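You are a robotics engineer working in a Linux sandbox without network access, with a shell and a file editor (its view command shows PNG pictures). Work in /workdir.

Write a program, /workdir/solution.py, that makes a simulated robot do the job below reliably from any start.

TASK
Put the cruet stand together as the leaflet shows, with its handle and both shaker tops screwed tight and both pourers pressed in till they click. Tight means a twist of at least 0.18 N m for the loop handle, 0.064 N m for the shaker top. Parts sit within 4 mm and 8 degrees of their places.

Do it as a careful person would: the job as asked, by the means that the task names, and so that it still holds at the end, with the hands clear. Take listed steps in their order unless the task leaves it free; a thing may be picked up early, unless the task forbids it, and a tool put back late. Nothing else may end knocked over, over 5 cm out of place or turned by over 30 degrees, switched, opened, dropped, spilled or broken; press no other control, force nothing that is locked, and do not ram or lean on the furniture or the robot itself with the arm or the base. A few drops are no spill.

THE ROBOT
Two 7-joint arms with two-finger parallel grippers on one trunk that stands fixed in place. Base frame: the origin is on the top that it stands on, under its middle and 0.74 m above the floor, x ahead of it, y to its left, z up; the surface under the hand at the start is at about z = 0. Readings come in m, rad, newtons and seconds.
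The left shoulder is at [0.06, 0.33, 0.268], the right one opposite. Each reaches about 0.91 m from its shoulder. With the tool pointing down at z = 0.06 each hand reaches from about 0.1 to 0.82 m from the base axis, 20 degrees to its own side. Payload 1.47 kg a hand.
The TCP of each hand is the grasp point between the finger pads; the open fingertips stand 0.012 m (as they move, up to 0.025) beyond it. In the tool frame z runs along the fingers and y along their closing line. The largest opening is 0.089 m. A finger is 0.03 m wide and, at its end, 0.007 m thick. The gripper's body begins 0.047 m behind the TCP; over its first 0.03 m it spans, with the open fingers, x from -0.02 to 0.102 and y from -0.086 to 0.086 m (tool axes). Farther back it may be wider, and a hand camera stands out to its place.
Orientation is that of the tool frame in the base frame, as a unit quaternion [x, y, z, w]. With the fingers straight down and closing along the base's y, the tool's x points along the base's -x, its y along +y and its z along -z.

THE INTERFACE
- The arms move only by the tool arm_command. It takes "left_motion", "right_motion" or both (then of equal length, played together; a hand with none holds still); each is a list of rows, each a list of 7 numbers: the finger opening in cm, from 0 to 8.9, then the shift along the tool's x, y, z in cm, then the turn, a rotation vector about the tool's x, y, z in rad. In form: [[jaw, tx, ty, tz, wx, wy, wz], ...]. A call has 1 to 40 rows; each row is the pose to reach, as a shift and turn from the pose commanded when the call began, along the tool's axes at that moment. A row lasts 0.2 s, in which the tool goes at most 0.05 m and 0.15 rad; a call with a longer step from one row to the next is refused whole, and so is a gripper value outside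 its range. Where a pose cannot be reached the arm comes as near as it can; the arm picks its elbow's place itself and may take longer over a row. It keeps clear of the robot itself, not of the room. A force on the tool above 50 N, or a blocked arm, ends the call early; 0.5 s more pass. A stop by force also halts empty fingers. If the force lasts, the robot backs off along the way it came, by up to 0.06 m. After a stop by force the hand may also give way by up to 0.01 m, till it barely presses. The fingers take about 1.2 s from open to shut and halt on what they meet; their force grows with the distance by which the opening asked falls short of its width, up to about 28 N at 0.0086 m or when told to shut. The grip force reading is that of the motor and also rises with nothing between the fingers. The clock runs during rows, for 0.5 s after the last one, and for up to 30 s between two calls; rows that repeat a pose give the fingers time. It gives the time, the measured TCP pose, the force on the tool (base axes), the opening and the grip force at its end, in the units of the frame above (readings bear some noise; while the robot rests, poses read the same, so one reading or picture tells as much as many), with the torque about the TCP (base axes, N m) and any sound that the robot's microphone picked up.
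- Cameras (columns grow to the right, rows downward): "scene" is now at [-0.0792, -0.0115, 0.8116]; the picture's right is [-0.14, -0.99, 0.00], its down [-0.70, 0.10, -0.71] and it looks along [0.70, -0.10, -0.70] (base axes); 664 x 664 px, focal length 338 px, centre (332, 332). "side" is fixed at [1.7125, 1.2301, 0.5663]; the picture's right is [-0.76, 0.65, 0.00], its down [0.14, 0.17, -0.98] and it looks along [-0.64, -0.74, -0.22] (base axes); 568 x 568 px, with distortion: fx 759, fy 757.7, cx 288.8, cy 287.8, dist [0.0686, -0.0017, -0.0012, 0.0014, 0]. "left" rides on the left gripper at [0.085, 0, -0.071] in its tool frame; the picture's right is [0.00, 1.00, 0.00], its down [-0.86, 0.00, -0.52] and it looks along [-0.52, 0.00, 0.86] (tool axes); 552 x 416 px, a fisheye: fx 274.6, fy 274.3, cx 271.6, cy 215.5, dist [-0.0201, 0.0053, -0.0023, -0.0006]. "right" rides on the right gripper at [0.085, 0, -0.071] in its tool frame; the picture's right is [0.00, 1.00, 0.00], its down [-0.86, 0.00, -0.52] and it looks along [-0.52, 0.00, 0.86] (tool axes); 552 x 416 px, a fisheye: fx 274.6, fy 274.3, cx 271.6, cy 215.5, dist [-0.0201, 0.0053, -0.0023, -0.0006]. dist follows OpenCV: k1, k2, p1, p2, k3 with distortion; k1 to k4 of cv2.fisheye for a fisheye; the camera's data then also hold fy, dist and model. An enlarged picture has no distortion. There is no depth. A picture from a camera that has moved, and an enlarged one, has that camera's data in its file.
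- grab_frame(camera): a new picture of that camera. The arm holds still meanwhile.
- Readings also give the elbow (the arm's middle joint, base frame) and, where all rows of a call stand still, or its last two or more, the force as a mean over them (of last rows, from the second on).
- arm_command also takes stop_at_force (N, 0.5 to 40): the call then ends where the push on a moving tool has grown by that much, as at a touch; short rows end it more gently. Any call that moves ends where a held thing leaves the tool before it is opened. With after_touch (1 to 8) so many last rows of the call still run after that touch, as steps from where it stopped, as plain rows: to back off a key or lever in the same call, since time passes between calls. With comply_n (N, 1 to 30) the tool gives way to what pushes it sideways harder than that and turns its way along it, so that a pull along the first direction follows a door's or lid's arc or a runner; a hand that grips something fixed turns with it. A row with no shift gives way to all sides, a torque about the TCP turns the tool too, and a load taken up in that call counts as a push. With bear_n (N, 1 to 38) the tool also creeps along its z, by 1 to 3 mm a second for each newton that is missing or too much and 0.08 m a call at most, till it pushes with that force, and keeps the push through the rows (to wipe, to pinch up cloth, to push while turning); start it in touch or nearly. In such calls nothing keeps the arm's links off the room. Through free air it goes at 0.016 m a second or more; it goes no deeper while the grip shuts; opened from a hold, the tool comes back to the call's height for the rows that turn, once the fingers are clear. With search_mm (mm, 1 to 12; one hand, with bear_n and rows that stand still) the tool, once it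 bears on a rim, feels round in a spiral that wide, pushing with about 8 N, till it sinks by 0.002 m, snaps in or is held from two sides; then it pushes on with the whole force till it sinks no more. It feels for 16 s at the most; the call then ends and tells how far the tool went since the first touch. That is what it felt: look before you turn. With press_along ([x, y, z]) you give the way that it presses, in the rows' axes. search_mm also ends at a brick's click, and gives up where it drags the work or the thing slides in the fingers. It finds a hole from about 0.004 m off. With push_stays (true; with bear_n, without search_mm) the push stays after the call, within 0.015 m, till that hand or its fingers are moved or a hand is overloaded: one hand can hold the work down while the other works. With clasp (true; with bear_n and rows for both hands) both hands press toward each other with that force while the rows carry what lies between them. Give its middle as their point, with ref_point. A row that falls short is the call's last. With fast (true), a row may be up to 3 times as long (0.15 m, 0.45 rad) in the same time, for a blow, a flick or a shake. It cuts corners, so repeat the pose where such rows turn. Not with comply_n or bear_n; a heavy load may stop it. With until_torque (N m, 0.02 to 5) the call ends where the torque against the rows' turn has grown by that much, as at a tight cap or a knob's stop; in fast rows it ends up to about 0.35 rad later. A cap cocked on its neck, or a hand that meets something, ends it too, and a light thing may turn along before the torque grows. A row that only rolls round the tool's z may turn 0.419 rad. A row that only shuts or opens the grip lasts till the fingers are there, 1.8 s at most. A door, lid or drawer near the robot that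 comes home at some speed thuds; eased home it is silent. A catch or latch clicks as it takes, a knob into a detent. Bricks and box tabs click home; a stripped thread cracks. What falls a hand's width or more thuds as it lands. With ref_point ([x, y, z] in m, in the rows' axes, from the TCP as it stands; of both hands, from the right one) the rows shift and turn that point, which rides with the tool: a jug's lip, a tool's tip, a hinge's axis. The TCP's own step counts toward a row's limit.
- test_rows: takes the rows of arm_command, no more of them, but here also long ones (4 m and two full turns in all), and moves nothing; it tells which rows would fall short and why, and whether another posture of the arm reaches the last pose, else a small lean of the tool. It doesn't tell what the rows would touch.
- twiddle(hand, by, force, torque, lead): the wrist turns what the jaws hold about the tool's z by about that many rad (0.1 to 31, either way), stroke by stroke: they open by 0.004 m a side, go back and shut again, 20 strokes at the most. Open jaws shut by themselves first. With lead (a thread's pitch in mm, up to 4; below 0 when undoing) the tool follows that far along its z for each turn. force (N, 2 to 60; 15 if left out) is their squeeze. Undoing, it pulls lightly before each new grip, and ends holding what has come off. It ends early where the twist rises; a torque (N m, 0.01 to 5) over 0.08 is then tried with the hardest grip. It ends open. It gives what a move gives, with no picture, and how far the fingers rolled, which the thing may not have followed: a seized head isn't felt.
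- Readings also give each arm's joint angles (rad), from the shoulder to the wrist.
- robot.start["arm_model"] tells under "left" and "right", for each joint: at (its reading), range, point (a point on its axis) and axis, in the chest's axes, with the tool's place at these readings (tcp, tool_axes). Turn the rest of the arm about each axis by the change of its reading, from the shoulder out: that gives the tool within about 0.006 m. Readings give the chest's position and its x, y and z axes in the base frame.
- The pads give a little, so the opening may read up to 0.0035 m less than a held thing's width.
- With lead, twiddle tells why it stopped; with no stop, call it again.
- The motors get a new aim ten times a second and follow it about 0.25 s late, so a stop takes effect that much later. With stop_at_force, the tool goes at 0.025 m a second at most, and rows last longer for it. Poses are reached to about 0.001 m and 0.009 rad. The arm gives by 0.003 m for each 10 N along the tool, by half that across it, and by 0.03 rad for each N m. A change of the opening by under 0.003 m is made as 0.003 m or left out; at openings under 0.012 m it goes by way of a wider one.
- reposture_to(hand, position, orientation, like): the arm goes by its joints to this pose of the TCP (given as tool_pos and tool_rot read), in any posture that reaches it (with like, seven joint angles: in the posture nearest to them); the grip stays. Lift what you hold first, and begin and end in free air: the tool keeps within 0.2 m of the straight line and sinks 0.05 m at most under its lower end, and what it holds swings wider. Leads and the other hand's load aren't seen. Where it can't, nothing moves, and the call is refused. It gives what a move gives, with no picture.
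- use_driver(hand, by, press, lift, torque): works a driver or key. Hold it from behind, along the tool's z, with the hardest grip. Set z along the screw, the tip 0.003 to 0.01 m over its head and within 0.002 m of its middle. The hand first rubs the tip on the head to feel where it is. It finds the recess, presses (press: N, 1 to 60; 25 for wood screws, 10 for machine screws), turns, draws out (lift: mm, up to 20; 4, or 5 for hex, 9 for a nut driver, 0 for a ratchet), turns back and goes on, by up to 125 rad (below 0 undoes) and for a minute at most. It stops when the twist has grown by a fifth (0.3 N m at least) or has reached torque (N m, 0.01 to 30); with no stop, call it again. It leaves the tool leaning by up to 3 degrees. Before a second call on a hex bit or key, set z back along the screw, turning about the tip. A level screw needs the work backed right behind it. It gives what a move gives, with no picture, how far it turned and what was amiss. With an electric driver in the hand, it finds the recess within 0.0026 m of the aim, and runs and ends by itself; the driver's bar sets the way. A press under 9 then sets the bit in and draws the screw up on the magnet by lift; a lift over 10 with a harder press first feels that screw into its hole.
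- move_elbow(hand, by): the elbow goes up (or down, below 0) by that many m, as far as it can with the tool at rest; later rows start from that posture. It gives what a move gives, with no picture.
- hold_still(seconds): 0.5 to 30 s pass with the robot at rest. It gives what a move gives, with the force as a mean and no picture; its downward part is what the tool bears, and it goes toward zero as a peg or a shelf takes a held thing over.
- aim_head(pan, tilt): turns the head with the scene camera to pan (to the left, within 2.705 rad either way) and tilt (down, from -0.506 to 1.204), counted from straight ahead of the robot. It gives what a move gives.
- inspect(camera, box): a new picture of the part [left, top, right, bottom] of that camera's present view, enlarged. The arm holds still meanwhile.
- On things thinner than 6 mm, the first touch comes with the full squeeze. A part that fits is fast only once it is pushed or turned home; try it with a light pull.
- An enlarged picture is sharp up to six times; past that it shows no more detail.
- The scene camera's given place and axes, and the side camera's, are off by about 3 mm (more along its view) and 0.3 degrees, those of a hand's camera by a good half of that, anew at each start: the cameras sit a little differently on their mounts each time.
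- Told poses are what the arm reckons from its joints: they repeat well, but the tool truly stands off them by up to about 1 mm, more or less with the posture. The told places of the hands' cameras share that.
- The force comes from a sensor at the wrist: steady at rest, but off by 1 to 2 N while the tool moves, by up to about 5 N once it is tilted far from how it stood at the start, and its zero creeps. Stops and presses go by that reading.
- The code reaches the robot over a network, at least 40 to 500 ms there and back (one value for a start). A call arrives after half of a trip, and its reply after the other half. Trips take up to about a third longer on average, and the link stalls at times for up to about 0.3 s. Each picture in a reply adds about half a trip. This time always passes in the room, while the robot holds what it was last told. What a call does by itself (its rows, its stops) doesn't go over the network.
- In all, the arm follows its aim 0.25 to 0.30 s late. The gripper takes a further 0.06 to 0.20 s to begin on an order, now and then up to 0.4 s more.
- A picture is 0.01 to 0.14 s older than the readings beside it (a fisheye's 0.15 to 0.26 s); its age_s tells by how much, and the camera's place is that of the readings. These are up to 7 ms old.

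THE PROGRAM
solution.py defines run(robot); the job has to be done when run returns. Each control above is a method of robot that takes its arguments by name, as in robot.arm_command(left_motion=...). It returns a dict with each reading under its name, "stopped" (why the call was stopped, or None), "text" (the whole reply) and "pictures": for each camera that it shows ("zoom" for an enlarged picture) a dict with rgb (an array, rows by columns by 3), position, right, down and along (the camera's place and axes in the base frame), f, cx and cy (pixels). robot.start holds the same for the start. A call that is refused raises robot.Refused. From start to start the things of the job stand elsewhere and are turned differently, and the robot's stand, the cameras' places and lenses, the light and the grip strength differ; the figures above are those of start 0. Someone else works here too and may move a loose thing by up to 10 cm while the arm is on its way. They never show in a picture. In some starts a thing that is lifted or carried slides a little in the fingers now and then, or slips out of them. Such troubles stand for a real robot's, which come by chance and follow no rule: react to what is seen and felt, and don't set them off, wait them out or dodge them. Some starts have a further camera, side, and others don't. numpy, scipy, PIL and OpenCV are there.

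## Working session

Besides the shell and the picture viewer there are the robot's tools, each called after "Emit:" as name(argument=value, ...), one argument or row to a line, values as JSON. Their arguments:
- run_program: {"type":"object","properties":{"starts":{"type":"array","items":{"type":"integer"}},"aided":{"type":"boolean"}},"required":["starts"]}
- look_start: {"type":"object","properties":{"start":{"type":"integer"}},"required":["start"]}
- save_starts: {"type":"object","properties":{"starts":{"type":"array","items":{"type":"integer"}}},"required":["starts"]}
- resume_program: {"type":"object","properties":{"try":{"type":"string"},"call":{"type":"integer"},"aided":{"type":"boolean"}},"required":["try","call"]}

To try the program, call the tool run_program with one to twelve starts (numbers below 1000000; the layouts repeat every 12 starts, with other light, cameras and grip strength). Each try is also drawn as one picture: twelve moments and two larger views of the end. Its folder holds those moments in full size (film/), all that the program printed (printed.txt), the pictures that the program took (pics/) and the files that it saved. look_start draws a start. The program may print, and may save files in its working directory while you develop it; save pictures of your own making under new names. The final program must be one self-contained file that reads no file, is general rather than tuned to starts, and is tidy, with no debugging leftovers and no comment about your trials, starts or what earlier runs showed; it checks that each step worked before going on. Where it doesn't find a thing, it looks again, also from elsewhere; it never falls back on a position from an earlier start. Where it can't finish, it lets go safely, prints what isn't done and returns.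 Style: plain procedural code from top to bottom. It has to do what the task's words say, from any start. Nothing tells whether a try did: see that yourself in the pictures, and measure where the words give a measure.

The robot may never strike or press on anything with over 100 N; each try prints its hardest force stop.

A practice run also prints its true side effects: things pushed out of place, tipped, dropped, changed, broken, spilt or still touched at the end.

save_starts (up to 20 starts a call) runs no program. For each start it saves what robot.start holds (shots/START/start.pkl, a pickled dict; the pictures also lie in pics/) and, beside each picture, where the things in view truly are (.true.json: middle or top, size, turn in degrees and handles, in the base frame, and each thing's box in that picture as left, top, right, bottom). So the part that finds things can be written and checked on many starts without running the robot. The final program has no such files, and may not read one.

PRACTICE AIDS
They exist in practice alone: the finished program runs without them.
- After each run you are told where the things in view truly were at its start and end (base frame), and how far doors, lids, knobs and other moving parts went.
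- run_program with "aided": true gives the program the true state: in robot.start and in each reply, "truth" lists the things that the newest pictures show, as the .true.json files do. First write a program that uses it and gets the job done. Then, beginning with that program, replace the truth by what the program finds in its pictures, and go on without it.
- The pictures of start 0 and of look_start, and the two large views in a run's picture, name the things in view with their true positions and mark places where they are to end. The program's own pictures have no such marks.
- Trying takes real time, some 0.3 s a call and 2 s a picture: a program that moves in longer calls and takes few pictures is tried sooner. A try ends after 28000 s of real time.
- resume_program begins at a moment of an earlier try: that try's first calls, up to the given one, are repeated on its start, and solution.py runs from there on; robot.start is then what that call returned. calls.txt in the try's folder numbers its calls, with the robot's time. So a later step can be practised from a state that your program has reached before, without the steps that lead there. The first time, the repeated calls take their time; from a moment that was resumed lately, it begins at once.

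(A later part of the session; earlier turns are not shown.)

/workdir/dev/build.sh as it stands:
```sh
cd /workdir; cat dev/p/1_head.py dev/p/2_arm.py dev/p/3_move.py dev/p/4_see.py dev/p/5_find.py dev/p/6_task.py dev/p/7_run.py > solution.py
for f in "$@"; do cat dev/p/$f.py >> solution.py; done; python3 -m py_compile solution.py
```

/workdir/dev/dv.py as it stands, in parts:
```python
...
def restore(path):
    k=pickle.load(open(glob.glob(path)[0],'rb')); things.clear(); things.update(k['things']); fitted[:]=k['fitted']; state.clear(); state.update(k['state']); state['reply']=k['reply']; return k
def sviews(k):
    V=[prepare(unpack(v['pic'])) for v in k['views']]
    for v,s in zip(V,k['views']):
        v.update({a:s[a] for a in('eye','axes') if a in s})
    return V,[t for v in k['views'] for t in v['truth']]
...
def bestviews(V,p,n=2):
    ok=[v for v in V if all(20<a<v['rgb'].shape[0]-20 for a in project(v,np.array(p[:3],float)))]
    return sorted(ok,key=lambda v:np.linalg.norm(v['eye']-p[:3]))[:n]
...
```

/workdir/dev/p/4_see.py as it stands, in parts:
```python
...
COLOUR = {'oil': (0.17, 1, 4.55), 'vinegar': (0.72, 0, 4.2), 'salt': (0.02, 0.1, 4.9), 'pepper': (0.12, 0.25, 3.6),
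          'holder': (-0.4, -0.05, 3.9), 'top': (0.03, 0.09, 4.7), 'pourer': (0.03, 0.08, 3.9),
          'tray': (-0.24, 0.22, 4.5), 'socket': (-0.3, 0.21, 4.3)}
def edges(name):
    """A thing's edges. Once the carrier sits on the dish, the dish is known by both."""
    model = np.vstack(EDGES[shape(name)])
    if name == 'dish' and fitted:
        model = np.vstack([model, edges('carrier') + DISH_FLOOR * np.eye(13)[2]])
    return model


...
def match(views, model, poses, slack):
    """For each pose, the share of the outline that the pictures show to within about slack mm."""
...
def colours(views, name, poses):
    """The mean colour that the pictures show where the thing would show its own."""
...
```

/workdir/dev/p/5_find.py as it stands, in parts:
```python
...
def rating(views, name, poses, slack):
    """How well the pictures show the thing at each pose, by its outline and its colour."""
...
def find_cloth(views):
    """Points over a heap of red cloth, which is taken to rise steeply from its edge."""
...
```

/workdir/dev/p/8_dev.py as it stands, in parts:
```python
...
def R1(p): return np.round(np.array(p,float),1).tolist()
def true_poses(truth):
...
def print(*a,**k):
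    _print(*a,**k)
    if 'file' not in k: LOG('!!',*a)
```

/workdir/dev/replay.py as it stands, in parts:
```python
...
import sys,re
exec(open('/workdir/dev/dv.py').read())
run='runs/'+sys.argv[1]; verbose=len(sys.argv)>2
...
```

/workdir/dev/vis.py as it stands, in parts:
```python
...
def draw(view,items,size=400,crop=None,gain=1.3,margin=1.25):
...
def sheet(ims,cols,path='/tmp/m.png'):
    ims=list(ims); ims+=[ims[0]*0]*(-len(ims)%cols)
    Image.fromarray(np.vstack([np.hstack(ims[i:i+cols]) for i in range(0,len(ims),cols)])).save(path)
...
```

```bash
cd /workdir; for s in 35 30 29; do echo "--- $s"; grep 'GRASP\|roll_clear\|set_jaws<grasp\|LOOK\|!!' runs/039_start$s/log.txt | grep -v 'release<\|set_jaws<release' | sed 's/ w\([0-9.]*\) \[[^]]*\]/ w\1/; s/^ *//; s/, /,/g; s/ true yaw.*//' | cut -c1-130 | awk '/^LOOK/{l=$0; next} {if(l)print l; l=""; print}' ; done
```

```text
--- 35
GRASP left [501.6,465.5,50.0,235.1,0.0] gap 8.1 opening 0
LOOK k003 pourer 1 [492.0,482.2,8.3,326.6,78.4] rate 0.68 moved 0.9 ERR [0.0,-0.4,-0.2]
#44 73 grasp<roll_clear l [501.6,465.3,104.6,-124.8,-0.1] F[-0.2,0.0,0.2] T0.0 w0.0
LOOK k004 pourer 1 [492.2,482.1,8.3,327.2,78.4] rate 0.66 moved 0.3 ERR [0.5,-0.2,-0.2]
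#46 74 grasp<roll_clear l [501.5,465.7,84.9,-124.8,-0.1] F[0.1,0.1,0.1] T-0.01 w0.0
#47 77 grasp<roll_clear l [501.6,465.5,50.0,-124.8,-0.1] F[0.0,-0.2,0.1] T0.0 w0.0
#48 78 set_jaws<grasp l [501.7,465.5,50.2,-124.8,-0.1] F[-0.3,0.0,0.1] T0.0 w0.0
#49 79 push<roll_clear l [503.1,466.1,48.4,-124.7,0.1] F[-0.7,0.2,3.8] T0.01 w0.0
#50 80 push<roll_clear l [504.0,466.5,48.1,-124.6,0.3] F[-1.9,0.5,8.6] T0.02 w0.0
#51 81 push<roll_clear l [503.3,465.7,48.0,-124.7,0.3] F[0.0,-0.6,7.1] T0.01 w0.0
#52 84 roll_clear<trial l [524.1,495.1,47.4,-124.8,0.1] F[1.1,0.3,3.8] T0.0 w0.0
LOOK k005 pourer 1 [502.9,498.0,12.0,330.4,90.0] rate 0.69 moved 1.2 ERR [0.4,0.7,0.0]
GRASP left [507.2,495.6,33.3,150.4,0.0] gap 4.3 opening 32
LOOK k007 pourer 1 [502.7,496.4,12.0,329.4,90.0] rate 0.58 moved 0.2 ERR [-0.1,-1.3,0.0]
#64 99 set_jaws<grasp l [507.3,493.8,33.3,149.6,0.1] F[0.1,0.2,0.0] T0.0 w23.7
LOOK k008 pourer 1 [573.1,351.1,16.0,-80.4,90.0] rate 0.52 moved 1.4 ERR [-1.4,-1.5,0.0]
GRASP left [431.0,431.8,54.0,282.8,0.0] gap 12.8 opening 0
LOOK k010 pourer 2 [414.2,421.7,16.0,13.1,90.0] rate 0.62 moved 3.0 ERR [-0.5,0.9,0.0]
#75 121 grasp<roll_clear l [429.7,434.8,108.9,-77.1,-0.1] F[-0.2,0.0,-0.1] T0.0 w0.0
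LOOK k011 pourer 2 [413.9,422.0,16.0,12.9,90.0] rate 0.63 moved 0.5 ERR [-0.8,1.1,0.0]
#77 122 grasp<roll_clear l [429.0,435.3,88.3,-77.1,0.0] F[-0.5,-0.2,-0.2] T0.0 w0.0
#78 125 grasp<roll_clear l [428.9,434.6,53.7,-77.7,-0.1] F[-0.1,-0.3,0.0] T0.0 w0.0
#79 126 set_jaws<grasp l [429.1,434.6,54.0,-77.7,-0.2] F[0.0,-0.1,0.1] T0.0 w0.0
#80 127 push<roll_clear l [429.3,434.7,51.2,-77.7,-0.2] F[-2.1,-0.2,5.1] T-0.02 w0.0
#81 128 push<roll_clear l [429.7,434.8,51.3,-77.7,-0.2] F[-3.2,-0.2,7.7] T-0.03 w0.0
#82 129 push<roll_clear l [429.1,434.7,51.2,-77.7,-0.2] F[-0.7,-0.2,4.7] T-0.02 w0.0
#83 130 push<roll_clear l [429.1,434.7,51.2,-77.7,-0.2] F[-1.3,-0.1,6.8] T-0.02 w0.0
#84 133 roll_clear<trial l [437.4,398.9,51.3,-77.7,-0.1] F[-2.1,-2.0,8.7] T0.02 w0.0
LOOK k012 pourer 2 [418.7,402.7,15.2,14.1,87.4] rate 0.57 moved 2.0 ERR [-0.2,0.3,0.4]
GRASP left [436.1,407.1,37.3,194.1,0.0] gap 11.6 opening 32
LOOK k014 pourer 2 [419.8,402.9,14.8,12.8,86.2] rate 0.52 moved 0.1 ERR [1.1,-0.2,0.6]
#96 149 set_jaws<grasp l [437.6,406.8,36.8,-167.5,0.0] F[-0.4,0.0,0.0] T0.01 w23.7
LOOK k015 pourer 2 [504.4,127.8,12.0,-100.0,90.0] rate 0.58 moved 0.4 ERR [-1.3,-0.8,0.0]
!! The cruet stand is together.
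--- 30
GRASP left [459.7,472.8,49.9,145.9,0.0] gap 8.1 opening 0
LOOK k003 pourer 1 [460.2,493.4,7.2,236.1,74.6] rate 0.65 moved 2.1 ERR [0.6,-2.2,-0.7]
#44 77 grasp<roll_clear l [457.7,474.1,104.8,145.9,-0.1] F[-0.3,-0.2,-0.3] T0.01 w0.0
LOOK k004 pourer 1 [460.3,493.5,7.3,235.9,75.0] rate 0.67 moved 0.2 ERR [0.7,-2.1,-0.7]
#46 79 grasp<roll_clear l [458.0,474.5,85.5,145.9,-0.1] F[-0.2,-0.4,-0.2] T0.01 w0.0
#47 81 grasp<roll_clear l [458.1,474.1,49.7,145.9,-0.1] F[-0.2,-0.1,0.4] T0.01 w0.0
#48 82 set_jaws<grasp l [458.1,474.2,49.7,145.9,-0.1] F[-0.1,-0.1,0.4] T0.01 w0.0
#49 83 push<roll_clear l [459.3,474.3,49.4,145.9,0.0] F[-1.4,-0.8,7.5] T0.02 w0.0
#50 86 roll_clear<trial l [429.9,494.4,48.6,145.9,0.2] F[-0.9,-0.5,5.2] T-0.01 w0.0
LOOK k005 pourer 1 [448.0,502.8,10.9,224.8,86.6] rate 0.72 moved 2.7 ERR [0.9,-3.2,0.5]
GRASP left [444.4,499.2,32.5,224.8,0.0] gap 5.4 opening 32
LOOK k007 pourer 1 [450.7,505.2,12.0,222.6,90.0] rate 0.63 moved 0.2 ERR [2.8,-0.1,0.0]
#62 103 set_jaws<grasp l [442.2,497.7,33.3,-137.3,0.2] F[-0.3,-0.2,-0.3] T0.01 w23.5
LOOK k008 pourer 1 [514.7,122.4,12.0,-139.8,90.0] rate 0.70 moved 1.5 ERR [3.1,-0.1,0.0]
GRASP left [405.3,322.2,54.0,302.2,0.0] gap 6.9 opening 0
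LOOK k010 pourer 2 [415.9,343.7,16.0,211.5,90.0] rate 0.70 moved 4.3 ERR [0.9,2.6,0.0]
#71 122 grasp<roll_clear l [405.4,326.7,108.6,-57.7,-0.1] F[-0.2,-0.3,-0.1] T0.01 w0.0
LOOK k011 pourer 2 [415.8,343.3,16.0,211.5,90.0] rate 0.71 moved 0.4 ERR [0.7,2.2,0.0]
#73 123 grasp<roll_clear l [405.6,326.5,89.0,-57.6,0.1] F[-0.2,-0.5,-0.2] T0.01 w0.0
#74 125 grasp<roll_clear l [405.3,325.8,53.7,-57.6,0.1] F[-0.1,-0.1,0.0] T0.0 w0.0
#75 126 set_jaws<grasp l [405.4,325.9,53.9,-57.6,0.2] F[-0.1,0.1,-0.2] T0.01 w0.0
#76 128 push<roll_clear l [405.7,325.6,52.0,-57.6,0.2] F[-1.9,-0.1,6.9] T0.02 w0.0
#77 130 roll_clear<trial l [386.9,355.9,52.2,-58.0,-0.3] F[-1.7,-0.4,7.1] T0.0 w0.0
LOOK k012 pourer 2 [405.9,359.7,16.0,211.3,90.0] rate 0.75 moved 1.2 ERR [0.8,2.6,0.0]
GRASP left [390.5,350.3,37.3,211.3,0.0] gap 11.6 opening 32
LOOK k014 pourer 2 [408.1,357.2,16.0,212.4,90.0] rate 0.63 moved 0.3 ERR [3.3,-0.3,0.0]
#89 148 set_jaws<grasp l [392.8,347.6,37.1,-147.5,-0.1] F[0.0,0.0,0.1] T0.01 w23.5
LOOK k015 pourer 2 [605.1,122.5,12.0,-139.9,90.0] rate 0.69 moved 1.8 ERR [2.4,0.1,0.0]
!! The cruet stand is together.
--- 29
GRASP left [570.9,254.6,54.0,235.1,0.0] gap 19.6 opening 0
LOOK k003 pourer 1 [561.9,269.9,16.0,325.3,90.0] rate 0.70 moved 2.5 ERR [0.1,-2.4,0.0]
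#44 92 grasp<roll_clear l [571.8,252.2,109.2,-125.0,0.1] F[0.4,0.0,0.5] T0.0 w0.0
LOOK k004 pourer 1 [561.9,270.5,16.0,325.3,90.0] rate 0.72 moved 0.6 ERR [0.1,-1.8,0.0]
#46 94 grasp<roll_clear l [571.9,253.1,88.8,-125.0,-0.1] F[-0.1,0.3,0.0] T0.01 w0.0
#47 97 grasp<roll_clear l [571.6,252.9,53.9,-125.0,-0.1] F[-0.3,-0.2,0.1] T0.0 w0.0
#48 98 set_jaws<grasp l [571.6,253.0,54.0,-125.0,-0.1] F[0.0,-0.1,0.2] T0.0 w0.0
#49 100 push<roll_clear l [572.7,253.9,52.9,-124.9,0.2] F[-1.2,1.6,5.6] T0.02 w0.0
#50 101 push<roll_clear l [573.0,253.9,52.8,-124.8,0.3] F[-1.7,1.9,7.2] T0.02 w0.0
#51 104 roll_clear<trial l [593.0,282.2,53.0,-125.0,0.2] F[-1.4,0.7,7.0] T-0.01 w0.0
LOOK k005 pourer 1 [571.6,284.1,16.0,325.1,90.0] rate 0.70 moved 1.4 ERR [0.7,-1.3,0.0]
GRASP left [597.0,266.4,37.3,145.1,0.0] gap 7.6 opening 32
LOOK k007 pourer 1 [570.8,286.1,16.0,324.6,90.0] rate 0.57 moved 0.9 ERR [-0.2,0.5,0.0]
#61 122 set_jaws<grasp l [595.8,268.2,37.2,144.4,-0.0] F[0.0,0.2,0.0] T-0.01 w23.7
LOOK k008 pourer 1 [636.5,189.3,16.0,59.3,90.0] rate 0.55 moved 0.9 ERR [0.3,-2.5,0.0]
GRASP left [664.4,298.0,54.0,265.1,0.0] gap 12.2 opening 0
LOOK k010 pourer 2 [647.6,290.5,15.3,-3.2,87.8] rate 0.74 moved 1.8 ERR [1.5,-1.0,0.4]
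#70 140 grasp<roll_clear l [666.5,299.1,108.5,-94.9,-0.3] F[0.7,0.0,0.2] T0.0 w0.0
LOOK k011 pourer 2 [647.7,290.3,15.1,-2.8,87.0] rate 0.76 moved 0.3 ERR [1.6,-1.1,0.5]
#72 142 grasp<roll_clear l [666.7,298.5,88.8,-94.9,0.2] F[-0.1,0.0,-0.1] T0.0 w0.0
#73 145 grasp<roll_clear l [666.5,298.3,54.3,-95.1,0.2] F[0.0,0.0,0.5] T0.0 w0.0
#74 146 set_jaws<grasp l [666.6,298.4,54.5,-94.9,0.2] F[-0.2,0.0,0.5] T0.0 w0.0
#75 148 push<roll_clear l [667.3,298.2,52.8,-95.1,0.1] F[-1.4,-0.3,4.8] T0.0 w0.0
#76 149 push<roll_clear l [667.2,298.2,52.8,-94.6,0.1] F[-2.0,0.1,6.4] T-0.01 w0.0
#77 152 roll_clear<trial l [664.1,261.1,52.8,-94.6,0.1] F[-1.0,-0.3,6.1] T0.04 w0.0
LOOK k012 pourer 2 [646.4,271.9,15.3,-3.2,87.8] rate 0.72 moved 0.5 ERR [1.4,-1.6,0.4]
GRASP left [677.4,270.2,37.8,176.8,0.0] gap 5.8 opening 32
LOOK k014 pourer 2 [644.3,273.5,16.0,-5.2,90.0] rate 0.53 moved 0.3 ERR [-0.8,-0.9,0.0]
#87 170 set_jaws<grasp l [675.4,271.0,37.8,174.8,0.2] F[-0.1,-0.2,0.6] T0.01 w23.7
LOOK k015 pourer 2 [448.5,-55.9,12.0,19.9,90.0] rate 0.61 moved 0.5 ERR [-1.2,-1.7,0.0]
!! The cruet stand is together.
```

```bash
cd /workdir; bash dev/build.sh 8_dev
```

```text
(no output)
```

Emit:
run_program(
  starts=[37,42,43,47,36,38,41,45],
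  aided=true,
)

```text
start 37: the program ran to its end; ended at 1417 s after 916 calls; force stops 0; side effects: none; picture: runs/040_start37/film.png
truly, at the start (base frame, m): cruet stand dish middle [0.516, 0.138, 0.044], turned 177.0 degrees; ring carrier middle [0.425, -0.17, 0.038], turned 99.0 degrees; oil cruet middle [0.569, -0.092, 0.059], turned 99.0 degrees; vinegar cruet middle [0.411, 0.348, 0.059], turned 90.0 degrees; salt shaker middle [0.511, 0.349, 0.035], turned 90.0 degrees; pepper shaker middle [0.581, -0.171, 0.035], turned 99.0 degrees; toothpick holder middle [0.601, 0.344, 0.038], turned 90.0 degrees; loop handle middle [0.533, -0.254, 0.052], turned 99.0 degrees; pourer middle [0.417, 0.42, 0.016], turned 71.0 degrees; pourer middle [0.606, 0.579, 0.012], turned 175.0 degrees; shaker top middle [0.495, 0.446, 0.013], turned 137.0 degrees; shaker top middle [0.565, 0.394, 0.013], turned 75.0 degrees; right cruet tray middle [0.511, 0.419, 0.008], turned 90.0 degrees; red staff t-shirt middle [0.463, 0.737, 0.044], its own corners (two of the hem, then the upper outer ends) [[0.472, 0.642, 0.005], [0.444, 0.747, 0.002], [0.592, 0.656, 0.012], [0.403, 0.667, 0.001]], the middle of its top edge [0.495, 0.848, 0.005], 12% lying open; cruet leaflet middle [0.169, 0.005, 0.133], turned 89.0 degrees; left cruet tray middle [0.482, -0.181, 0.01], turned 99.0 degrees
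truly, at the end (base frame, m): cruet stand dish middle [0.516, 0.138, 0.044], turned 177.0 degrees; ring carrier middle [0.425, -0.17, 0.038], turned 99.0 degrees; oil cruet middle [0.569, -0.092, 0.059], turned 99.0 degrees; vinegar cruet middle [0.411, 0.348, 0.059], turned 90.0 degrees; salt shaker middle [0.511, 0.349, 0.035], turned 90.0 degrees; pepper shaker middle [0.581, -0.171, 0.035], turned 99.0 degrees; toothpick holder middle [0.601, 0.344, 0.038], turned 90.0 degrees; loop handle middle [0.533, -0.254, 0.052], turned 99.0 degrees; pourer middle [0.417, 0.42, 0.016], turned 71.0 degrees; pourer middle [0.606, 0.579, 0.012], turned 175.0 degrees; shaker top middle [0.495, 0.446, 0.013], turned 137.0 degrees; shaker top middle [0.565, 0.394, 0.013], turned 75.0 degrees; right cruet tray middle [0.511, 0.419, 0.008], turned 90.0 degrees; red staff t-shirt middle [0.463, 0.737, 0.044], its own corners (two of the hem, then the upper outer ends) [[0.472, 0.642, 0.005], [0.444, 0.747, 0.002], [0.592, 0.656, 0.012], [0.403, 0.667, 0.001]], the middle of its top edge [0.495, 0.848, 0.005], 12% lying open; left cruet tray middle [0.482, -0.181, 0.01], turned 99.0 degrees
Mishap: the vinegar is nowhere to be seen.
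Mishap: the vinegar is nowhere to be seen.
Mishap: the vinegar is nowhere to be seen.
Mishap: the vinegar is nowhere to be seen.
Mishap: the vinegar is nowhere to be seen.
Mishap: the vinegar is nowhere to be seen.
Mishap: the vinegar is nowhere to be seen.
Mishap: the vinegar is nowhere to be seen.
Not done: setting out the dish; checking the cameras; checking the cameras; fitting the carrier; screwing on the handle; setting in the holder; setting in the pepper; setting in the salt; screwing on top 1; screwing on top 2; setting in the oil; setting in the vinegar; pressing in pourer 1; pressing in pourer 2.

start 42: the program ran to its end; ended at 1038 s after 575 calls; force stops 0; side effects: none; picture: runs/040_start42/film.png
truly, at the start (base frame, m): cruet stand dish middle [0.563, -0.036, 0.044], turned 49.0 degrees; ring carrier middle [0.437, -0.322, 0.038], turned 81.0 degrees; oil cruet middle [0.598, -0.292, 0.059], turned 81.0 degrees; vinegar cruet middle [0.389, 0.264, 0.059], turned 89.0 degrees; salt shaker middle [0.489, 0.261, 0.035], turned 89.0 degrees; pepper shaker middle [0.585, -0.371, 0.035], turned 81.0 degrees; toothpick holder middle [0.579, 0.254, 0.038], turned 89.0 degrees; loop handle middle [0.514, -0.436, 0.052], turned 81.0 degrees; pourer middle [0.445, 0.474, 0.015], turned 97.0 degrees; pourer middle [0.391, 0.329, 0.016], turned -118.0 degrees; shaker top middle [0.607, 0.337, 0.013], turned -64.0 degrees; shaker top middle [0.481, 0.35, 0.013], turned 137.0 degrees; cruet leaflet middle [0.169, 0.002, 0.133], turned 87.0 degrees; right cruet tray middle [0.491, 0.331, 0.008], turned 89.0 degrees
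truly, at the end (base frame, m): cruet stand dish middle [0.501, 0.007, 0.044], turned -52.0 degrees; ring carrier middle [0.507, 0.012, 0.04], turned 128.0 degrees; oil cruet middle [0.5, -0.041, 0.061], turned 151.0 degrees; vinegar cruet middle [0.455, 0.015, 0.061], turned 88.0 degrees; salt shaker middle [0.55, -0.015, 0.037], turned -39.0 degrees; pepper shaker middle [0.493, 0.06, 0.037], turned -145.0 degrees; toothpick holder middle [0.54, 0.038, 0.04], turned 148.0 degrees; loop handle middle [0.501, 0.007, 0.122], turned 131.0 degrees; pourer middle [0.455, 0.015, 0.131], turned -131.0 degrees; pourer middle [0.5, -0.041, 0.131], turned -121.0 degrees; shaker top middle [0.493, 0.06, 0.065], turned 10.0 degrees; shaker top middle [0.55, -0.015, 0.065], turned -110.0 degrees; red staff t-shirt middle [0.462, 0.637, 0.044], its own corners (two of the hem, then the upper outer ends) [[0.471, 0.543, 0.005], [0.443, 0.647, 0.002], [0.592, 0.556, 0.012], [0.403, 0.567, 0.001]], the middle of its top edge [0.495, 0.748, 0.005], 12% lying open; left cruet tray middle [0.488, -0.349, 0.01], turned 81.0 degrees; right cruet tray middle [0.491, 0.331, 0.008], turned 89.0 degrees
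The cruet stand is together.

start 43: the program ran to its end; ended at 1028 s after 561 calls; force stops 0; side effects: none; picture: runs/040_start43/film.png
truly, at the start (base frame, m): cruet stand dish middle [0.516, 0.134, 0.044], turned 83.0 degrees; ring carrier middle [0.42, -0.179, 0.038], turned 88.0 degrees; oil cruet middle [0.577, -0.13, 0.059], turned 88.0 degrees; vinegar cruet middle [0.397, 0.355, 0.059], turned 90.0 degrees; salt shaker middle [0.497, 0.355, 0.035], turned 90.0 degrees; pepper shaker middle [0.574, -0.21, 0.035], turned 88.0 degrees; toothpick holder middle [0.587, 0.35, 0.038], turned 90.0 degrees; loop handle middle [0.511, -0.283, 0.052], turned 88.0 degrees; pourer middle [0.411, 0.452, 0.016], turned -83.0 degrees; pourer middle [0.496, 0.588, 0.012], turned 29.0 degrees; shaker top middle [0.535, 0.417, 0.013], turned -179.0 degrees; shaker top middle [0.472, 0.435, 0.013], turned 14.0 degrees; cruet leaflet middle [0.176, -0.006, 0.133], turned 93.0 degrees; right cruet tray middle [0.497, 0.425, 0.008], turned 90.0 degrees; left cruet tray middle [0.474, -0.201, 0.01], turned 88.0 degrees
truly, at the end (base frame, m): cruet stand dish middle [0.498, 0.049, 0.044], turned 36.0 degrees; ring carrier middle [0.505, 0.054, 0.04], turned 126.0 degrees; oil cruet middle [0.497, 0.002, 0.061], turned 138.0 degrees; vinegar cruet middle [0.453, 0.059, 0.061], turned 80.0 degrees; salt shaker middle [0.547, 0.028, 0.037], turned -47.0 degrees; pepper shaker middle [0.492, 0.102, 0.037], turned 161.0 degrees; toothpick holder middle [0.539, 0.079, 0.04], turned 108.0 degrees; loop handle middle [0.498, 0.049, 0.122], turned -49.0 degrees; pourer middle [0.497, 0.002, 0.131], turned -87.0 degrees; pourer middle [0.453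, 0.059, 0.131], turned -152.0 degrees; shaker top middle [0.492, 0.102, 0.065], turned 46.0 degrees; shaker top middle [0.547, 0.028, 0.065], turned 117.0 degrees; right cruet tray middle [0.497, 0.425, 0.008], turned 90.0 degrees; red staff t-shirt middle [0.462, 0.737, 0.044], its own corners (two of the hem, then the upper outer ends) [[0.471, 0.643, 0.005], [0.443, 0.747, 0.002], [0.592, 0.656, 0.012], [0.403, 0.667, 0.001]], the middle of its top edge [0.495, 0.848, 0.005], 12% lying open; left cruet tray middle [0.474, -0.2, 0.01], turned 88.0 degrees
The cruet stand is together.

start 47: the program ran to its end; ended at 1161 s after 603 calls; force stops 0; side effects: none; picture: runs/040_start47/film.png
truly, at the start (base frame, m): cruet stand dish middle [0.524, -0.066, 0.044], turned 64.0 degrees; ring carrier middle [0.431, -0.323, 0.038], turned 92.0 degrees; oil cruet middle [0.583, -0.263, 0.059], turned 92.0 degrees; vinegar cruet middle [0.397, 0.255, 0.059], turned 90.0 degrees; salt shaker middle [0.497, 0.255, 0.035], turned 90.0 degrees; pepper shaker middle [0.586, -0.343, 0.035], turned 92.0 degrees; toothpick holder middle [0.587, 0.25, 0.038], turned 90.0 degrees; loop handle middle [0.528, -0.42, 0.052], turned 92.0 degrees; pourer middle [0.514, 0.468, 0.014], turned 93.0 degrees; pourer middle [0.442, 0.425, 0.016], turned -75.0 degrees; shaker top middle [0.478, 0.334, 0.013], turned 153.0 degrees; shaker top middle [0.401, 0.365, 0.013], turned -43.0 degrees; cruet leaflet middle [0.164, 0.015, 0.133], turned 88.0 degrees; right cruet tray middle [0.497, 0.325, 0.008], turned 90.0 degrees; left cruet tray middle [0.486, -0.341, 0.01], turned 92.0 degrees
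truly, at the end (base frame, m): cruet stand dish middle [0.503, 0.006, 0.044], turned 38.0 degrees; ring carrier middle [0.509, 0.01, 0.04], turned 128.0 degrees; oil cruet middle [0.502, -0.042, 0.061], turned 153.0 degrees; vinegar cruet middle [0.458, 0.014, 0.061], turned 89.0 degrees; salt shaker middle [0.552, -0.015, 0.037], turned -54.0 degrees; pepper shaker middle [0.495, 0.058, 0.037], turned 134.0 degrees; toothpick holder middle [0.544, 0.037, 0.04], turned 169.0 degrees; loop handle middle [0.503, 0.006, 0.122], turned 129.0 degrees; pourer middle [0.502, -0.042, 0.131], turned -123.0 degrees; pourer middle [0.458, 0.014, 0.131], turned -130.0 degrees; shaker top middle [0.552, -0.015, 0.065], turned 129.0 degrees; shaker top middle [0.495, 0.058, 0.065], turned -134.0 degrees; red staff t-shirt middle [0.463, 0.637, 0.044], its own corners (two of the hem, then the upper outer ends) [[0.472, 0.542, 0.005], [0.444, 0.647, 0.002], [0.592, 0.556, 0.012], [0.403, 0.567, 0.001]], the middle of its top edge [0.495, 0.748, 0.005], 12% lying open; left cruet tray middle [0.486, -0.341, 0.01], turned 92.0 degrees; right cruet tray middle [0.497, 0.325, 0.008], turned 90.0 degrees
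The cruet stand is together.

start 36: the program ran to its end; ended at 394 s after 217 calls; force stops 0; side effects: none; picture: runs/040_start36/film.png
truly, at the start (base frame, m): cruet stand dish middle [0.567, -0.191, 0.044], turned -154.0 degrees; ring carrier middle [0.497, -0.463, 0.038], turned 78.0 degrees; oil cruet middle [0.66, -0.443, 0.059], turned 78.0 degrees; vinegar cruet middle [0.447, 0.105, 0.059], turned 90.0 degrees; salt shaker middle [0.547, 0.105, 0.035], turned 90.0 degrees; pepper shaker middle [0.642, -0.521, 0.035], turned 78.0 degrees; toothpick holder middle [0.637, 0.1, 0.038], turned 90.0 degrees; loop handle middle [0.568, -0.581, 0.052], turned 78.0 degrees; pourer middle [0.484, 0.172, 0.016], turned -130.0 degrees; pourer middle [0.447, 0.282, 0.016], turned -134.0 degrees; shaker top middle [0.542, 0.334, 0.009], turned -163.0 degrees; shaker top middle [0.647, 0.332, 0.009], turned 12.0 degrees; cruet leaflet middle [0.222, -0.08, 0.133], turned 88.0 degrees; right cruet tray middle [0.547, 0.175, 0.008], turned 90.0 degrees; red staff t-shirt middle [0.513, 0.487, 0.044], its own corners (two of the hem, then the upper outer ends) [[0.521, 0.392, 0.005], [0.494, 0.497, 0.002], [0.642, 0.406, 0.012], [0.453, 0.417, 0.001]], the middle of its top edge [0.545, 0.597, 0.005], 12% lying open
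truly, at the end (base frame, m): cruet stand dish middle [0.499, -0.079, 0.044], turned -170.0 degrees; ring carrier middle [0.498, -0.071, 0.04], turned -170.0 degrees; oil cruet middle [0.66, -0.442, 0.059], turned 78.0 degrees; vinegar cruet middle [0.447, 0.105, 0.059], turned 90.0 degrees; salt shaker middle [0.547, 0.105, 0.035], turned 90.0 degrees; pepper shaker middle [0.642, -0.52, 0.035], turned 78.0 degrees; toothpick holder middle [0.637, 0.099, 0.038], turned 89.0 degrees; loop handle middle [0.499, -0.079, 0.122], turned -168.0 degrees; pourer middle [0.486, 0.17, 0.016], turned -42.0 degrees; pourer middle [0.449, 0.28, 0.016], turned -46.0 degrees; shaker top middle [0.542, 0.334, 0.009], turned -163.0 degrees; shaker top middle [0.647, 0.332, 0.009], turned 12.0 degrees; right cruet tray middle [0.547, 0.175, 0.008], turned 90.0 degrees; left cruet tray middle [0.546, -0.494, 0.01], turned 78.0 degrees
Mishap: it found no way there; nothing moved.
Mishap: it found no way there; nothing moved.
Mishap: it found no way there; nothing moved.
Mishap: it found no way there; nothing moved.
Mishap: it found no way there; nothing moved.
Mishap: it found no way there; nothing moved.
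Mishap: the left hand has no way to where it should go.
Mishap: the left hand has no way to where it should go.
Mishap: the left hand has no way to where it should go.
Mishap: the left hand has no way to where it should go.
Not done: setting in the holder; setting in the pepper; setting in the salt; screwing on top 1; screwing on top 2; setting in the oil; setting in the vinegar; pressing in pourer 1; pressing in pourer 2.

start 38: the program ran to its end; ended at 1424 s after 683 calls; force stops 0; side effects: none; picture: runs/040_start38/film.png
truly, at the start (base frame, m): cruet stand dish middle [0.638, -0.125, 0.044], turned -172.0 degrees; ring carrier middle [0.467, -0.446, 0.038], turned 86.0 degrees; oil cruet middle [0.624, -0.401, 0.059], turned 86.0 degrees; vinegar cruet middle [0.447, 0.105, 0.059], turned 90.0 degrees; salt shaker middle [0.547, 0.105, 0.035], turned 90.0 degrees; pepper shaker middle [0.619, -0.481, 0.035], turned 86.0 degrees; toothpick holder middle [0.637, 0.1, 0.038], turned 90.0 degrees; loop handle middle [0.554, -0.552, 0.052], turned 86.0 degrees; pourer middle [0.597, 0.222, 0.016], turned -60.0 degrees; pourer middle [0.594, 0.294, 0.017], turned -76.0 degrees; shaker top middle [0.491, 0.182, 0.013], turned -74.0 degrees; shaker top middle [0.505, 0.341, 0.009], turned 60.0 degrees; cruet leaflet middle [0.223, -0.061, 0.133], turned 90.0 degrees; right cruet tray middle [0.547, 0.175, 0.008], turned 90.0 degrees
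truly, at the end (base frame, m): cruet stand dish middle [0.505, -0.072, 0.044], turned -131.0 degrees; ring carrier middle [0.5, -0.066, 0.04], turned -131.0 degrees; oil cruet middle [0.552, -0.063, 0.061], turned 105.0 degrees; vinegar cruet middle [0.505, -0.119, 0.061], turned 50.0 degrees; salt shaker middle [0.516, -0.019, 0.037], turned -109.0 degrees; pepper shaker middle [0.454, -0.09, 0.037], turned -149.0 degrees; toothpick holder middle [0.468, -0.037, 0.04], turned -70.0 degrees; loop handle middle [0.505, -0.072, 0.122], turned -128.0 degrees; pourer middle [0.552, -0.063, 0.131], turned 67.0 degrees; pourer middle [0.505, -0.119, 0.131], turned -98.0 degrees; shaker top middle [0.454, -0.09, 0.065], turned -141.0 degrees; shaker top middle [0.516, -0.019, 0.065], turned -23.0 degrees; red staff t-shirt middle [0.512, 0.487, 0.044], its own corners (two of the hem, then the upper outer ends) [[0.521, 0.393, 0.005], [0.493, 0.497, 0.002], [0.642, 0.406, 0.012], [0.453, 0.417, 0.001]], the middle of its top edge [0.545, 0.598, 0.005], 12% lying open; left cruet tray middle [0.519, -0.469, 0.01], turned 86.0 degrees
Mishap: the dish is not where it should be.
The cruet stand is together.

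start 41: the program ran to its end; ended at 1300 s after 721 calls; force stops 0; side effects: none; picture: runs/040_start41/film.png
truly, at the start (base frame, m): cruet stand dish middle [0.586, -0.139, 0.044], turned 12.0 degrees; ring carrier middle [0.47, -0.462, 0.038], turned 98.0 degrees; oil cruet middle [0.616, -0.387, 0.059], turned 98.0 degrees; vinegar cruet middle [0.468, 0.095, 0.059], turned 96.0 degrees; salt shaker middle [0.567, 0.106, 0.035], turned 96.0 degrees; pepper shaker middle [0.627, -0.466, 0.035], turned 98.0 degrees; toothpick holder middle [0.657, 0.111, 0.038], turned 96.0 degrees; loop handle middle [0.577, -0.548, 0.052], turned 98.0 degrees; pourer middle [0.673, 0.288, 0.016], turned -13.0 degrees; pourer middle [0.584, 0.257, 0.016], turned -43.0 degrees; shaker top middle [0.468, 0.194, 0.013], turned 83.0 degrees; shaker top middle [0.56, 0.185, 0.013], turned 75.0 degrees; cruet leaflet middle [0.223, -0.038, 0.133], turned 86.0 degrees; right cruet tray middle [0.56, 0.176, 0.008], turned 96.0 degrees
truly, at the end (base frame, m): cruet stand dish middle [0.501, -0.082, 0.044], turned 68.0 degrees; ring carrier middle [0.494, -0.078, 0.04], turned -112.0 degrees; oil cruet middle [0.542, -0.058, 0.061], turned 133.0 degrees; vinegar cruet middle [0.515, -0.125, 0.061], turned 76.0 degrees; salt shaker middle [0.494, -0.028, 0.037], turned 98.0 degrees; pepper shaker middle [0.459, -0.116, 0.037], turned 50.0 degrees; toothpick holder middle [0.454, -0.062, 0.04], turned -44.0 degrees; loop handle middle [0.501, -0.082, 0.122], turned -110.0 degrees; pourer middle [0.542, -0.058, 0.131], turned 51.0 degrees; pourer middle [0.515, -0.125, 0.131], turned -100.0 degrees; shaker top middle [0.494, -0.028, 0.065], turned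 -25.0 degrees; shaker top middle [0.459, -0.116, 0.065], turned 93.0 degrees; red staff t-shirt middle [0.513, 0.487, 0.044], its own corners (two of the hem, then the upper outer ends) [[0.521, 0.392, 0.005], [0.494, 0.497, 0.002], [0.642, 0.406, 0.012], [0.453, 0.417, 0.001]], the middle of its top edge [0.545, 0.597, 0.005], 12% lying open; left cruet tray middle [0.527, -0.474, 0.01], turned 98.0 degrees
Mishap: the fingers did not get hold of the pepper.
Mishap: the pepper has slipped out of the fingers.
The cruet stand is together.

start 45: the program ran to its end; ended at 1226 s after 694 calls; force stops 0; side effects: none; picture: runs/040_start45/film.png
truly, at the start (base frame, m): cruet stand dish middle [0.589, -0.125, 0.044], turned -151.0 degrees; ring carrier middle [0.476, -0.408, 0.038], turned 87.0 degrees; oil cruet middle [0.633, -0.362, 0.059], turned 87.0 degrees; vinegar cruet middle [0.463, 0.099, 0.059], turned 90.0 degrees; salt shaker middle [0.563, 0.099, 0.035], turned 90.0 degrees; pepper shaker middle [0.629, -0.442, 0.035], turned 87.0 degrees; toothpick holder middle [0.653, 0.093, 0.038], turned 90.0 degrees; loop handle middle [0.565, -0.513, 0.052], turned 87.0 degrees; pourer middle [0.527, 0.221, 0.016], turned -136.0 degrees; pourer middle [0.449, 0.318, 0.014], turned 109.0 degrees; shaker top middle [0.624, 0.272, 0.013], turned 17.0 degrees; shaker top middle [0.58, 0.18, 0.013], turned 35.0 degrees; cruet leaflet middle [0.231, -0.037, 0.133], turned 98.0 degrees; right cruet tray middle [0.563, 0.169, 0.008], turned 90.0 degrees; red staff t-shirt middle [0.513, 0.487, 0.044], its own corners (two of the hem, then the upper outer ends) [[0.521, 0.392, 0.005], [0.494, 0.497, 0.002], [0.642, 0.406, 0.012],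 [0.453, 0.417, 0.001]], the middle of its top edge [0.545, 0.597, 0.005], 12% lying open
truly, at the end (base frame, m): cruet stand dish middle [0.502, -0.083, 0.044], turned -131.0 degrees; ring carrier middle [0.496, -0.077, 0.04], turned -132.0 degrees; oil cruet middle [0.549, -0.076, 0.061], turned 98.0 degrees; vinegar cruet middle [0.501, -0.13, 0.061], turned 59.0 degrees; salt shaker middle [0.515, -0.03, 0.037], turned 125.0 degrees; pepper shaker middle [0.452, -0.101, 0.037], turned -127.0 degrees; toothpick holder middle [0.464, -0.049, 0.04], turned 148.0 degrees; loop handle middle [0.502, -0.083, 0.122], turned -130.0 degrees; pourer middle [0.549, -0.076, 0.131], turned 59.0 degrees; pourer middle [0.501, -0.13, 0.131], turned -98.0 degrees; shaker top middle [0.515, -0.03, 0.065], turned -76.0 degrees; shaker top middle [0.452, -0.101, 0.065], turned 42.0 degrees; red staff t-shirt middle [0.513, 0.487, 0.044], its own corners (two of the hem, then the upper outer ends) [[0.521, 0.392, 0.005], [0.494, 0.497, 0.002], [0.642, 0.406, 0.012], [0.453, 0.417, 0.001]], the middle of its top edge [0.545, 0.597, 0.005], 12% lying open; left cruet tray middle [0.529, -0.431, 0.01], turned 87.0 degrees
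Mishap: the salt has slipped out of the fingers.
Mishap: it found no way there; nothing moved.
The cruet stand is together.
```

```bash
cd /workdir; grep -v '^#' runs/040_start37/log.txt | sed -n 1,38p | cut -c1-120; echo; n=$(grep -n '!!' runs/040_start36/log.txt | head -1 | cut -d: -f1); sed -n "$((n-10)),$((n+22))p" runs/040_start36/log.txt | cut -c1-190; n=$(grep -n 'found no way' runs/040_start45/log.txt | head -1 | cut -d: -f1); sed -n "$((n-5)),$((n+5))p" runs/040_start45/log.txt | cut -c1-190
```

```text
== STEP place_dish () a001 after call 0
      search tray 1 0.82
      search tray 2 0.66
      search dish 0.85
      search carrier 0.85
      search oil 0.43
      search vinegar 0.26
      search pepper 0.39
      search salt 0.35
      search socket 1 0.56
      search socket 2 0.52
      search handle 0.55
      search top 1 0.34
      search top 2 0.39
      search holder 0.16
      search pourer 1 0.28
      search pourer 2 0.28
   SURVEY s002 missing ['vinegar', 'holder', 'pourer 1', 'pourer 2'] 157 s
       leaflet [174.5, -2.0, 0.0, -1.4, 0.0] 
       tray 1 [483.2, -179.8, 0.0, 9.2, 0.0] 
       tray 2 [343.8, -661.2, 0.0, 90.1, 0.0] 
       dish [514.8, 138.6, 0.0, 0.0, 0.0] ERR [-1.2, 0.6, 0.0] true yaw 177 tilt 0
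       carrier [418.4, -170.0, 4.0, 98.8, 0.0] ERR [1.9, 1.3, 0.0] true yaw 99 tilt 0
       oil [571.5, -90.8, 4.0, 0.0, 0.0] ERR [2.5, 1.2, 0.0] true yaw 99 tilt 0
       pepper [583.8, -170.0, 4.0, 0.0, 0.0] ERR [2.8, 1.0, 0.0] true yaw 99 tilt 0
       salt [510.2, 348.2, 0.0, 0.0, 0.0] ERR [-0.8, -0.8, -4.0] true yaw 90 tilt 0
       socket 1 [489.5, 493.2, 0.0, 0.0, 0.0] 
       socket 2 [409.5, 493.0, 0.0, 0.0, 0.0] 
       handle [535.8, -253.0, 4.0, 7.9, 0.0] ERR [2.8, 1.0, 0.0] true yaw 189 tilt 0
       top 1 [476.8, -589.4, 20.0, 177.4, 90.0] ERR [-97.2, -983.0, 7.0] true yaw 75 tilt 0
       top 2 [611.9, -498.5, 16.0, 269.2, 90.0] ERR [46.8, -901.5, 3.0] true yaw 75 tilt 0
      search tray 2 0.73
      search vinegar 0.17
      search top 1 0.33
      search top 2 0.27
      search holder 0.19
      search pourer 1 0.23
      search pourer 2 0.23

#187 358 set_elbow<travel l [470.3, 479.9, 340.0, 179.8, 14.9] F[0.6, -0.4, 1.3] T0.02 w39.6 [-0.34, -0.34, -0.05, 2.13, 0.09, 1.1, -0.42]
#188 362 travel<grasp l [635.1, 98.1, 128.0, -140.2, -29.9] F[0.5, -0.2, 0.5] T-0.03 w39.6 [0.08, 0.94, 0.29, 0.99, 0.2, 1.54, 0.94]
   LOOK k030 holder [636.8, 99.2, 4.0, 0.0, 0.0] rate 0.55 moved 1.6 ERR [-0.2, -0.8, 0.0] true yaw 90 tilt 0
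#190 363 grasp<insert l [636.6, 99.7, 122.6, -139.8, -30.3] F[-0.1, -0.7, 0.5] T-0.02 w39.6 [0.08, 0.95, 0.28, 0.97, 0.2, 1.54, 0.94]
   LOOK k031 holder [636.6, 99.4, 4.0, 0.0, 0.0] rate 0.55 moved 0.2 ERR [-0.4, -0.6, 0.0] true yaw 90 tilt 0
#192 364 grasp<insert l [636.6, 99.8, 102.6, -139.9, -30.1] F[-0.1, -0.5, 0.4] T-0.02 w39.6 [0.08, 0.96, 0.28, 1.0, 0.2, 1.5, 0.93]
#193 366 grasp<insert l [637.0, 100.0, 67.4, -139.9, -30.1] F[0.0, -0.8, 0.7] T-0.04 w39.6 [0.08, 1.01, 0.27, 1.03, 0.2, 1.43, 0.91]
#194 368 set_jaws<grasp l [637.0, 100.0, 67.5, -139.9, -30.1] F[-0.1, -0.6, 1.1] T-0.03 w28.1 [0.08, 1.01, 0.27, 1.03, 0.2, 1.44, 0.91]
#195 370 set_elbow<travel l [635.3, 99.2, 244.5, -139.9, -30.0] F[0.2, -0.4, -0.1] T-0.04 w28.1 [0.13, 1.05, 0.34, 0.44, 0.17, 1.94, 1.08]
#196 370 set_elbow<travel l [634.8, 99.6, 245.6, -139.9, -30.2] F[0.0, -0.8, -0.1] T-0.04 w28.1 [0.13, 1.05, 0.34, 0.44, 0.17, 1.95, 1.08]
!! Mishap: it found no way there; nothing moved.
#197 375 travel<let_go l [635.1, 100.3, 78.9, -139.7, -29.6] F[0.0, -1.0, 0.1] T-0.06 w28.1 [0.1, 0.97, 0.22, 1.05, 0.24, 1.44, 0.9]
#198 376 travel<let_go l [636.3, 99.2, 91.6, -140.1, -30.3] F[-0.1, -0.7, -0.1] T-0.03 w28.1 [0.1, 0.98, 0.23, 1.0, 0.24, 1.49, 0.9]
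#199 379 let_go<attempt l [637.0, 98.7, 67.8, -140.1, -30.3] F[0.0, -0.5, 1.0] T-0.03 w28.1 [0.11, 1.01, 0.22, 1.01, 0.24, 1.45, 0.89] stopped in row 11 (left hand): TOUCH
#200 380 set_jaws<let_go l [637.0, 98.7, 67.7, -140.1, -30.3] F[-0.1, -0.6, 0.3] T-0.02 w39.6 [0.11, 1.01, 0.22, 1.01, 0.24, 1.45, 0.89]
#201 384 let_go<attempt l [637.4, 98.8, 127.6, -140.2, -30.3] F[0.0, -0.7, 0.3] T-0.04 w39.6 [0.11, 0.95, 0.23, 0.95, 0.24, 1.57, 0.92]
#202 385 set_elbow<travel l [635.9, 99.1, 238.5, -140.1, -30.2] F[0.0, -0.7, 0.4] T-0.03 w39.6 [0.15, 1.06, 0.25, 0.43, 0.24, 1.95, 1.05]
#203 386 set_elbow<travel l [634.8, 99.3, 242.3, -140.1, -30.2] F[0.0, -0.9, 0.3] T-0.05 w39.6 [0.15, 1.06, 0.25, 0.42, 0.24, 1.96, 1.06]
!! Mishap: it found no way there; nothing moved.
#204 387 set_elbow<travel l [634.8, 99.3, 242.2, -140.1, -30.2] F[-0.2, -1.0, 0.4] T-0.04 w39.6 [0.15, 1.06, 0.25, 0.42, 0.24, 1.96, 1.06]
#205 388 set_elbow<travel l [634.2, 99.6, 244.0, -140.1, -30.2] F[0.0, -0.7, 0.7] T-0.03 w39.6 [0.13, 1.05, 0.31, 0.45, 0.19, 1.94, 1.07]
!! Mishap: it found no way there; nothing moved.
#206 389 set_elbow<travel l [634.0, 99.5, 243.8, -140.2, -30.3] F[-0.1, -0.7, 0.6] T-0.03 w39.6 [0.13, 1.05, 0.31, 0.45, 0.19, 1.94, 1.07]
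#207 390 set_elbow<travel l [632.9, 99.6, 245.9, -140.2, -30.3] F[0.3, -0.5, 0.5] T-0.04 w39.6 [0.11, 1.04, 0.39, 0.48, 0.13, 1.93, 1.08]
!! Mishap: it found no way there; nothing moved.
#208 391 set_elbow<travel l [633.0, 99.6, 246.0, -140.1, -30.3] F[0.3, -0.7, 0.3] T-0.05 w39.6 [0.11, 1.04, 0.39, 0.48, 0.13, 1.93, 1.08]
#209 392 set_elbow<travel l [632.7, 99.9, 248.4, -140.3, -30.3] F[0.2, -0.9, 0.3] T-0.06 w39.6 [0.1, 1.04, 0.42, 0.48, 0.11, 1.93, 1.09]
!! Mishap: it found no way there; nothing moved.
#210 393 set_elbow<travel l [632.8, 99.9, 248.5, -140.1, -30.3] F[0.0, -1.1, 0.4] T-0.05 w39.6 [0.1, 1.04, 0.42, 0.48, 0.11, 1.93, 1.09]
#211 394 set_elbow<travel l [633.5, 99.3, 250.5, -140.1, -30.1] F[0.4, -0.9, 0.5] T-0.06 w39.6 [0.12, 1.08, 0.42, 0.38, 0.1, 1.98, 1.1]
!! Mishap: it found no way there; nothing moved.
!! Mishap: the left hand has no way to where it should go.
!! Mishap: the left hand has no way to where it should go.
!! Mishap: the salt has slipped out of the fingers.
#237 454 set_jaws<let_go l [597.7, 29.2, 102.7, -165.7, -20.0] F[-0.3, 0.5, -0.1] T0.03 w43.9 [0.29, 0.9, 0.25, 1.07, 0.03, 1.45, 0.71]
#238 457 let_go<attempt l [597.5, 29.2, 162.6, -165.7, -20.0] F[-0.6, 0.0, -0.3] T0.0 w43.9 [0.3, 0.87, 0.25, 0.96, 0.04, 1.6, 0.73]
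#239 458 set_elbow<travel l [597.5, 29.2, 249.5, -165.6, -19.9] F[-0.4, 0.2, -0.1] T0.02 w43.9 [0.36, 1.04, 0.24, 0.39, 0.03, 1.98, 0.78]
#240 459 set_elbow<travel l [595.5, 30.4, 251.4, -165.7, -20.0] F[-0.6, 0.0, 0.0] T0.0 w43.9 [0.37, 1.07, 0.25, 0.32, 0.02, 2.02, 0.78]
!! Mishap: it found no way there; nothing moved.
#241 463 travel<survey l [467.6, 100.6, 332.1, -180.0, 15.2] F[0.0, -0.1, -0.4] T-0.01 w43.9 [0.18, -0.24, 0.35, 2.05, -0.06, 1.09, 0.56]
#242 464 travel<survey l [470.0, 100.6, 339.3, -179.9, 15.1] F[-0.2, -0.1, 0.1] T0.0 w43.9 [0.18, -0.23, 0.35, 2.02, -0.06, 1.11, 0.56]
#247 466 set_elbow<travel l [470.0, 100.5, 339.3, -179.9, 15.1] F[-0.5, 0.1, 0.0] T0.0 w43.9 [0.18, -0.23, 0.35, 2.02, -0.06, 1.11, 0.56]
#248 467 set_elbow<travel l [469.6, 99.4, 340.1, -180.0, 15.1] F[-0.3, 0.3, -0.4] T-0.02 w43.9 [0.51, -0.21, 0.06, 2.01, -0.14, 1.12, 0.62]
#249 469 travel<survey l [469.8, 289.9, 340.2, -179.9, 15.1] F[-0.3, -0.1, 0.0] T-0.01 w43.9 [0.36, -0.45, -0.2, 2.22, -0.15, 1.1, 0.22]
```

```bash
cd /workdir; cat > /tmp/u.py <<'E'
exec(open('/workdir/dev/dv.py').read())
k=restore('runs/040_start37/s002.pkl'); V,T=sviews(k)
TP={n:p for n,p,c in true_poses(T)}
ims=[]
for n in ('vinegar','oil','pepper','salt','holder'):
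    p=TP[n].copy(); p[3]=0
    print(n,R1(p),match(V,edges(n),p[None],1).round(2),rating(V,n,p[None],1).round(2),colours(V,n,p[None]).round(2),COLOUR[n])
cloth=find_cloth(V); print(len(cloth),cloth.min(0),cloth.max(0)); p=TP['vinegar']
print('cloth near vinegar',np.sort(np.linalg.norm(cloth[:,:2]-p[:2],axis=1))[:5])
for v in bestviews(V,p,3): ims.append(draw(v,[(edges('vinegar'),p*[1,1,1,0,0])],380,margin=2.6,gain=1))
sheet(ims,3)
E
python3 /tmp/u.py
```

```text
vinegar [411.0, 348.0, 4.0, 0.0, 0.0] [0.59] [0.23] [[-0.88 -0.84  4.41]] (0.72, 0, 4.2)
oil [569.0, -92.0, 4.0, 0.0, 0.0] [0.4] [0.27] [[-0.15  0.77  4.57]] (0.17, 1, 4.55)
pepper [581.0, -171.0, 4.0, 0.0, 0.0] [0.49] [0.18] [[-0.42 -0.06  3.79]] (0.12, 0.25, 3.6)
salt [511.0, 349.0, 4.0, 0.0, 0.0] [0.65] [0.29] [[-1.48 -0.23  4.92]] (0.02, 0.1, 4.9)
holder [601.0, 344.0, 4.0, 0.0, 0.0] [0.41] [0.05] [[-2.02 -0.76  4.18]] (-0.4, -0.05, 3.9)Traceback (most recent call last):
  File "/tmp/u.py", line 8, in <module>
    cloth=find_cloth(V); print(len(cloth),cloth.min(0),cloth.max(0)); p=TP['vinegar']
                                          ~~~~~~~~~^^^
    return umr_minimum(a, axis, None, out, keepdims, initial, where)
ValueError: zero-size array to reduction operation minimum which has no identity
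```

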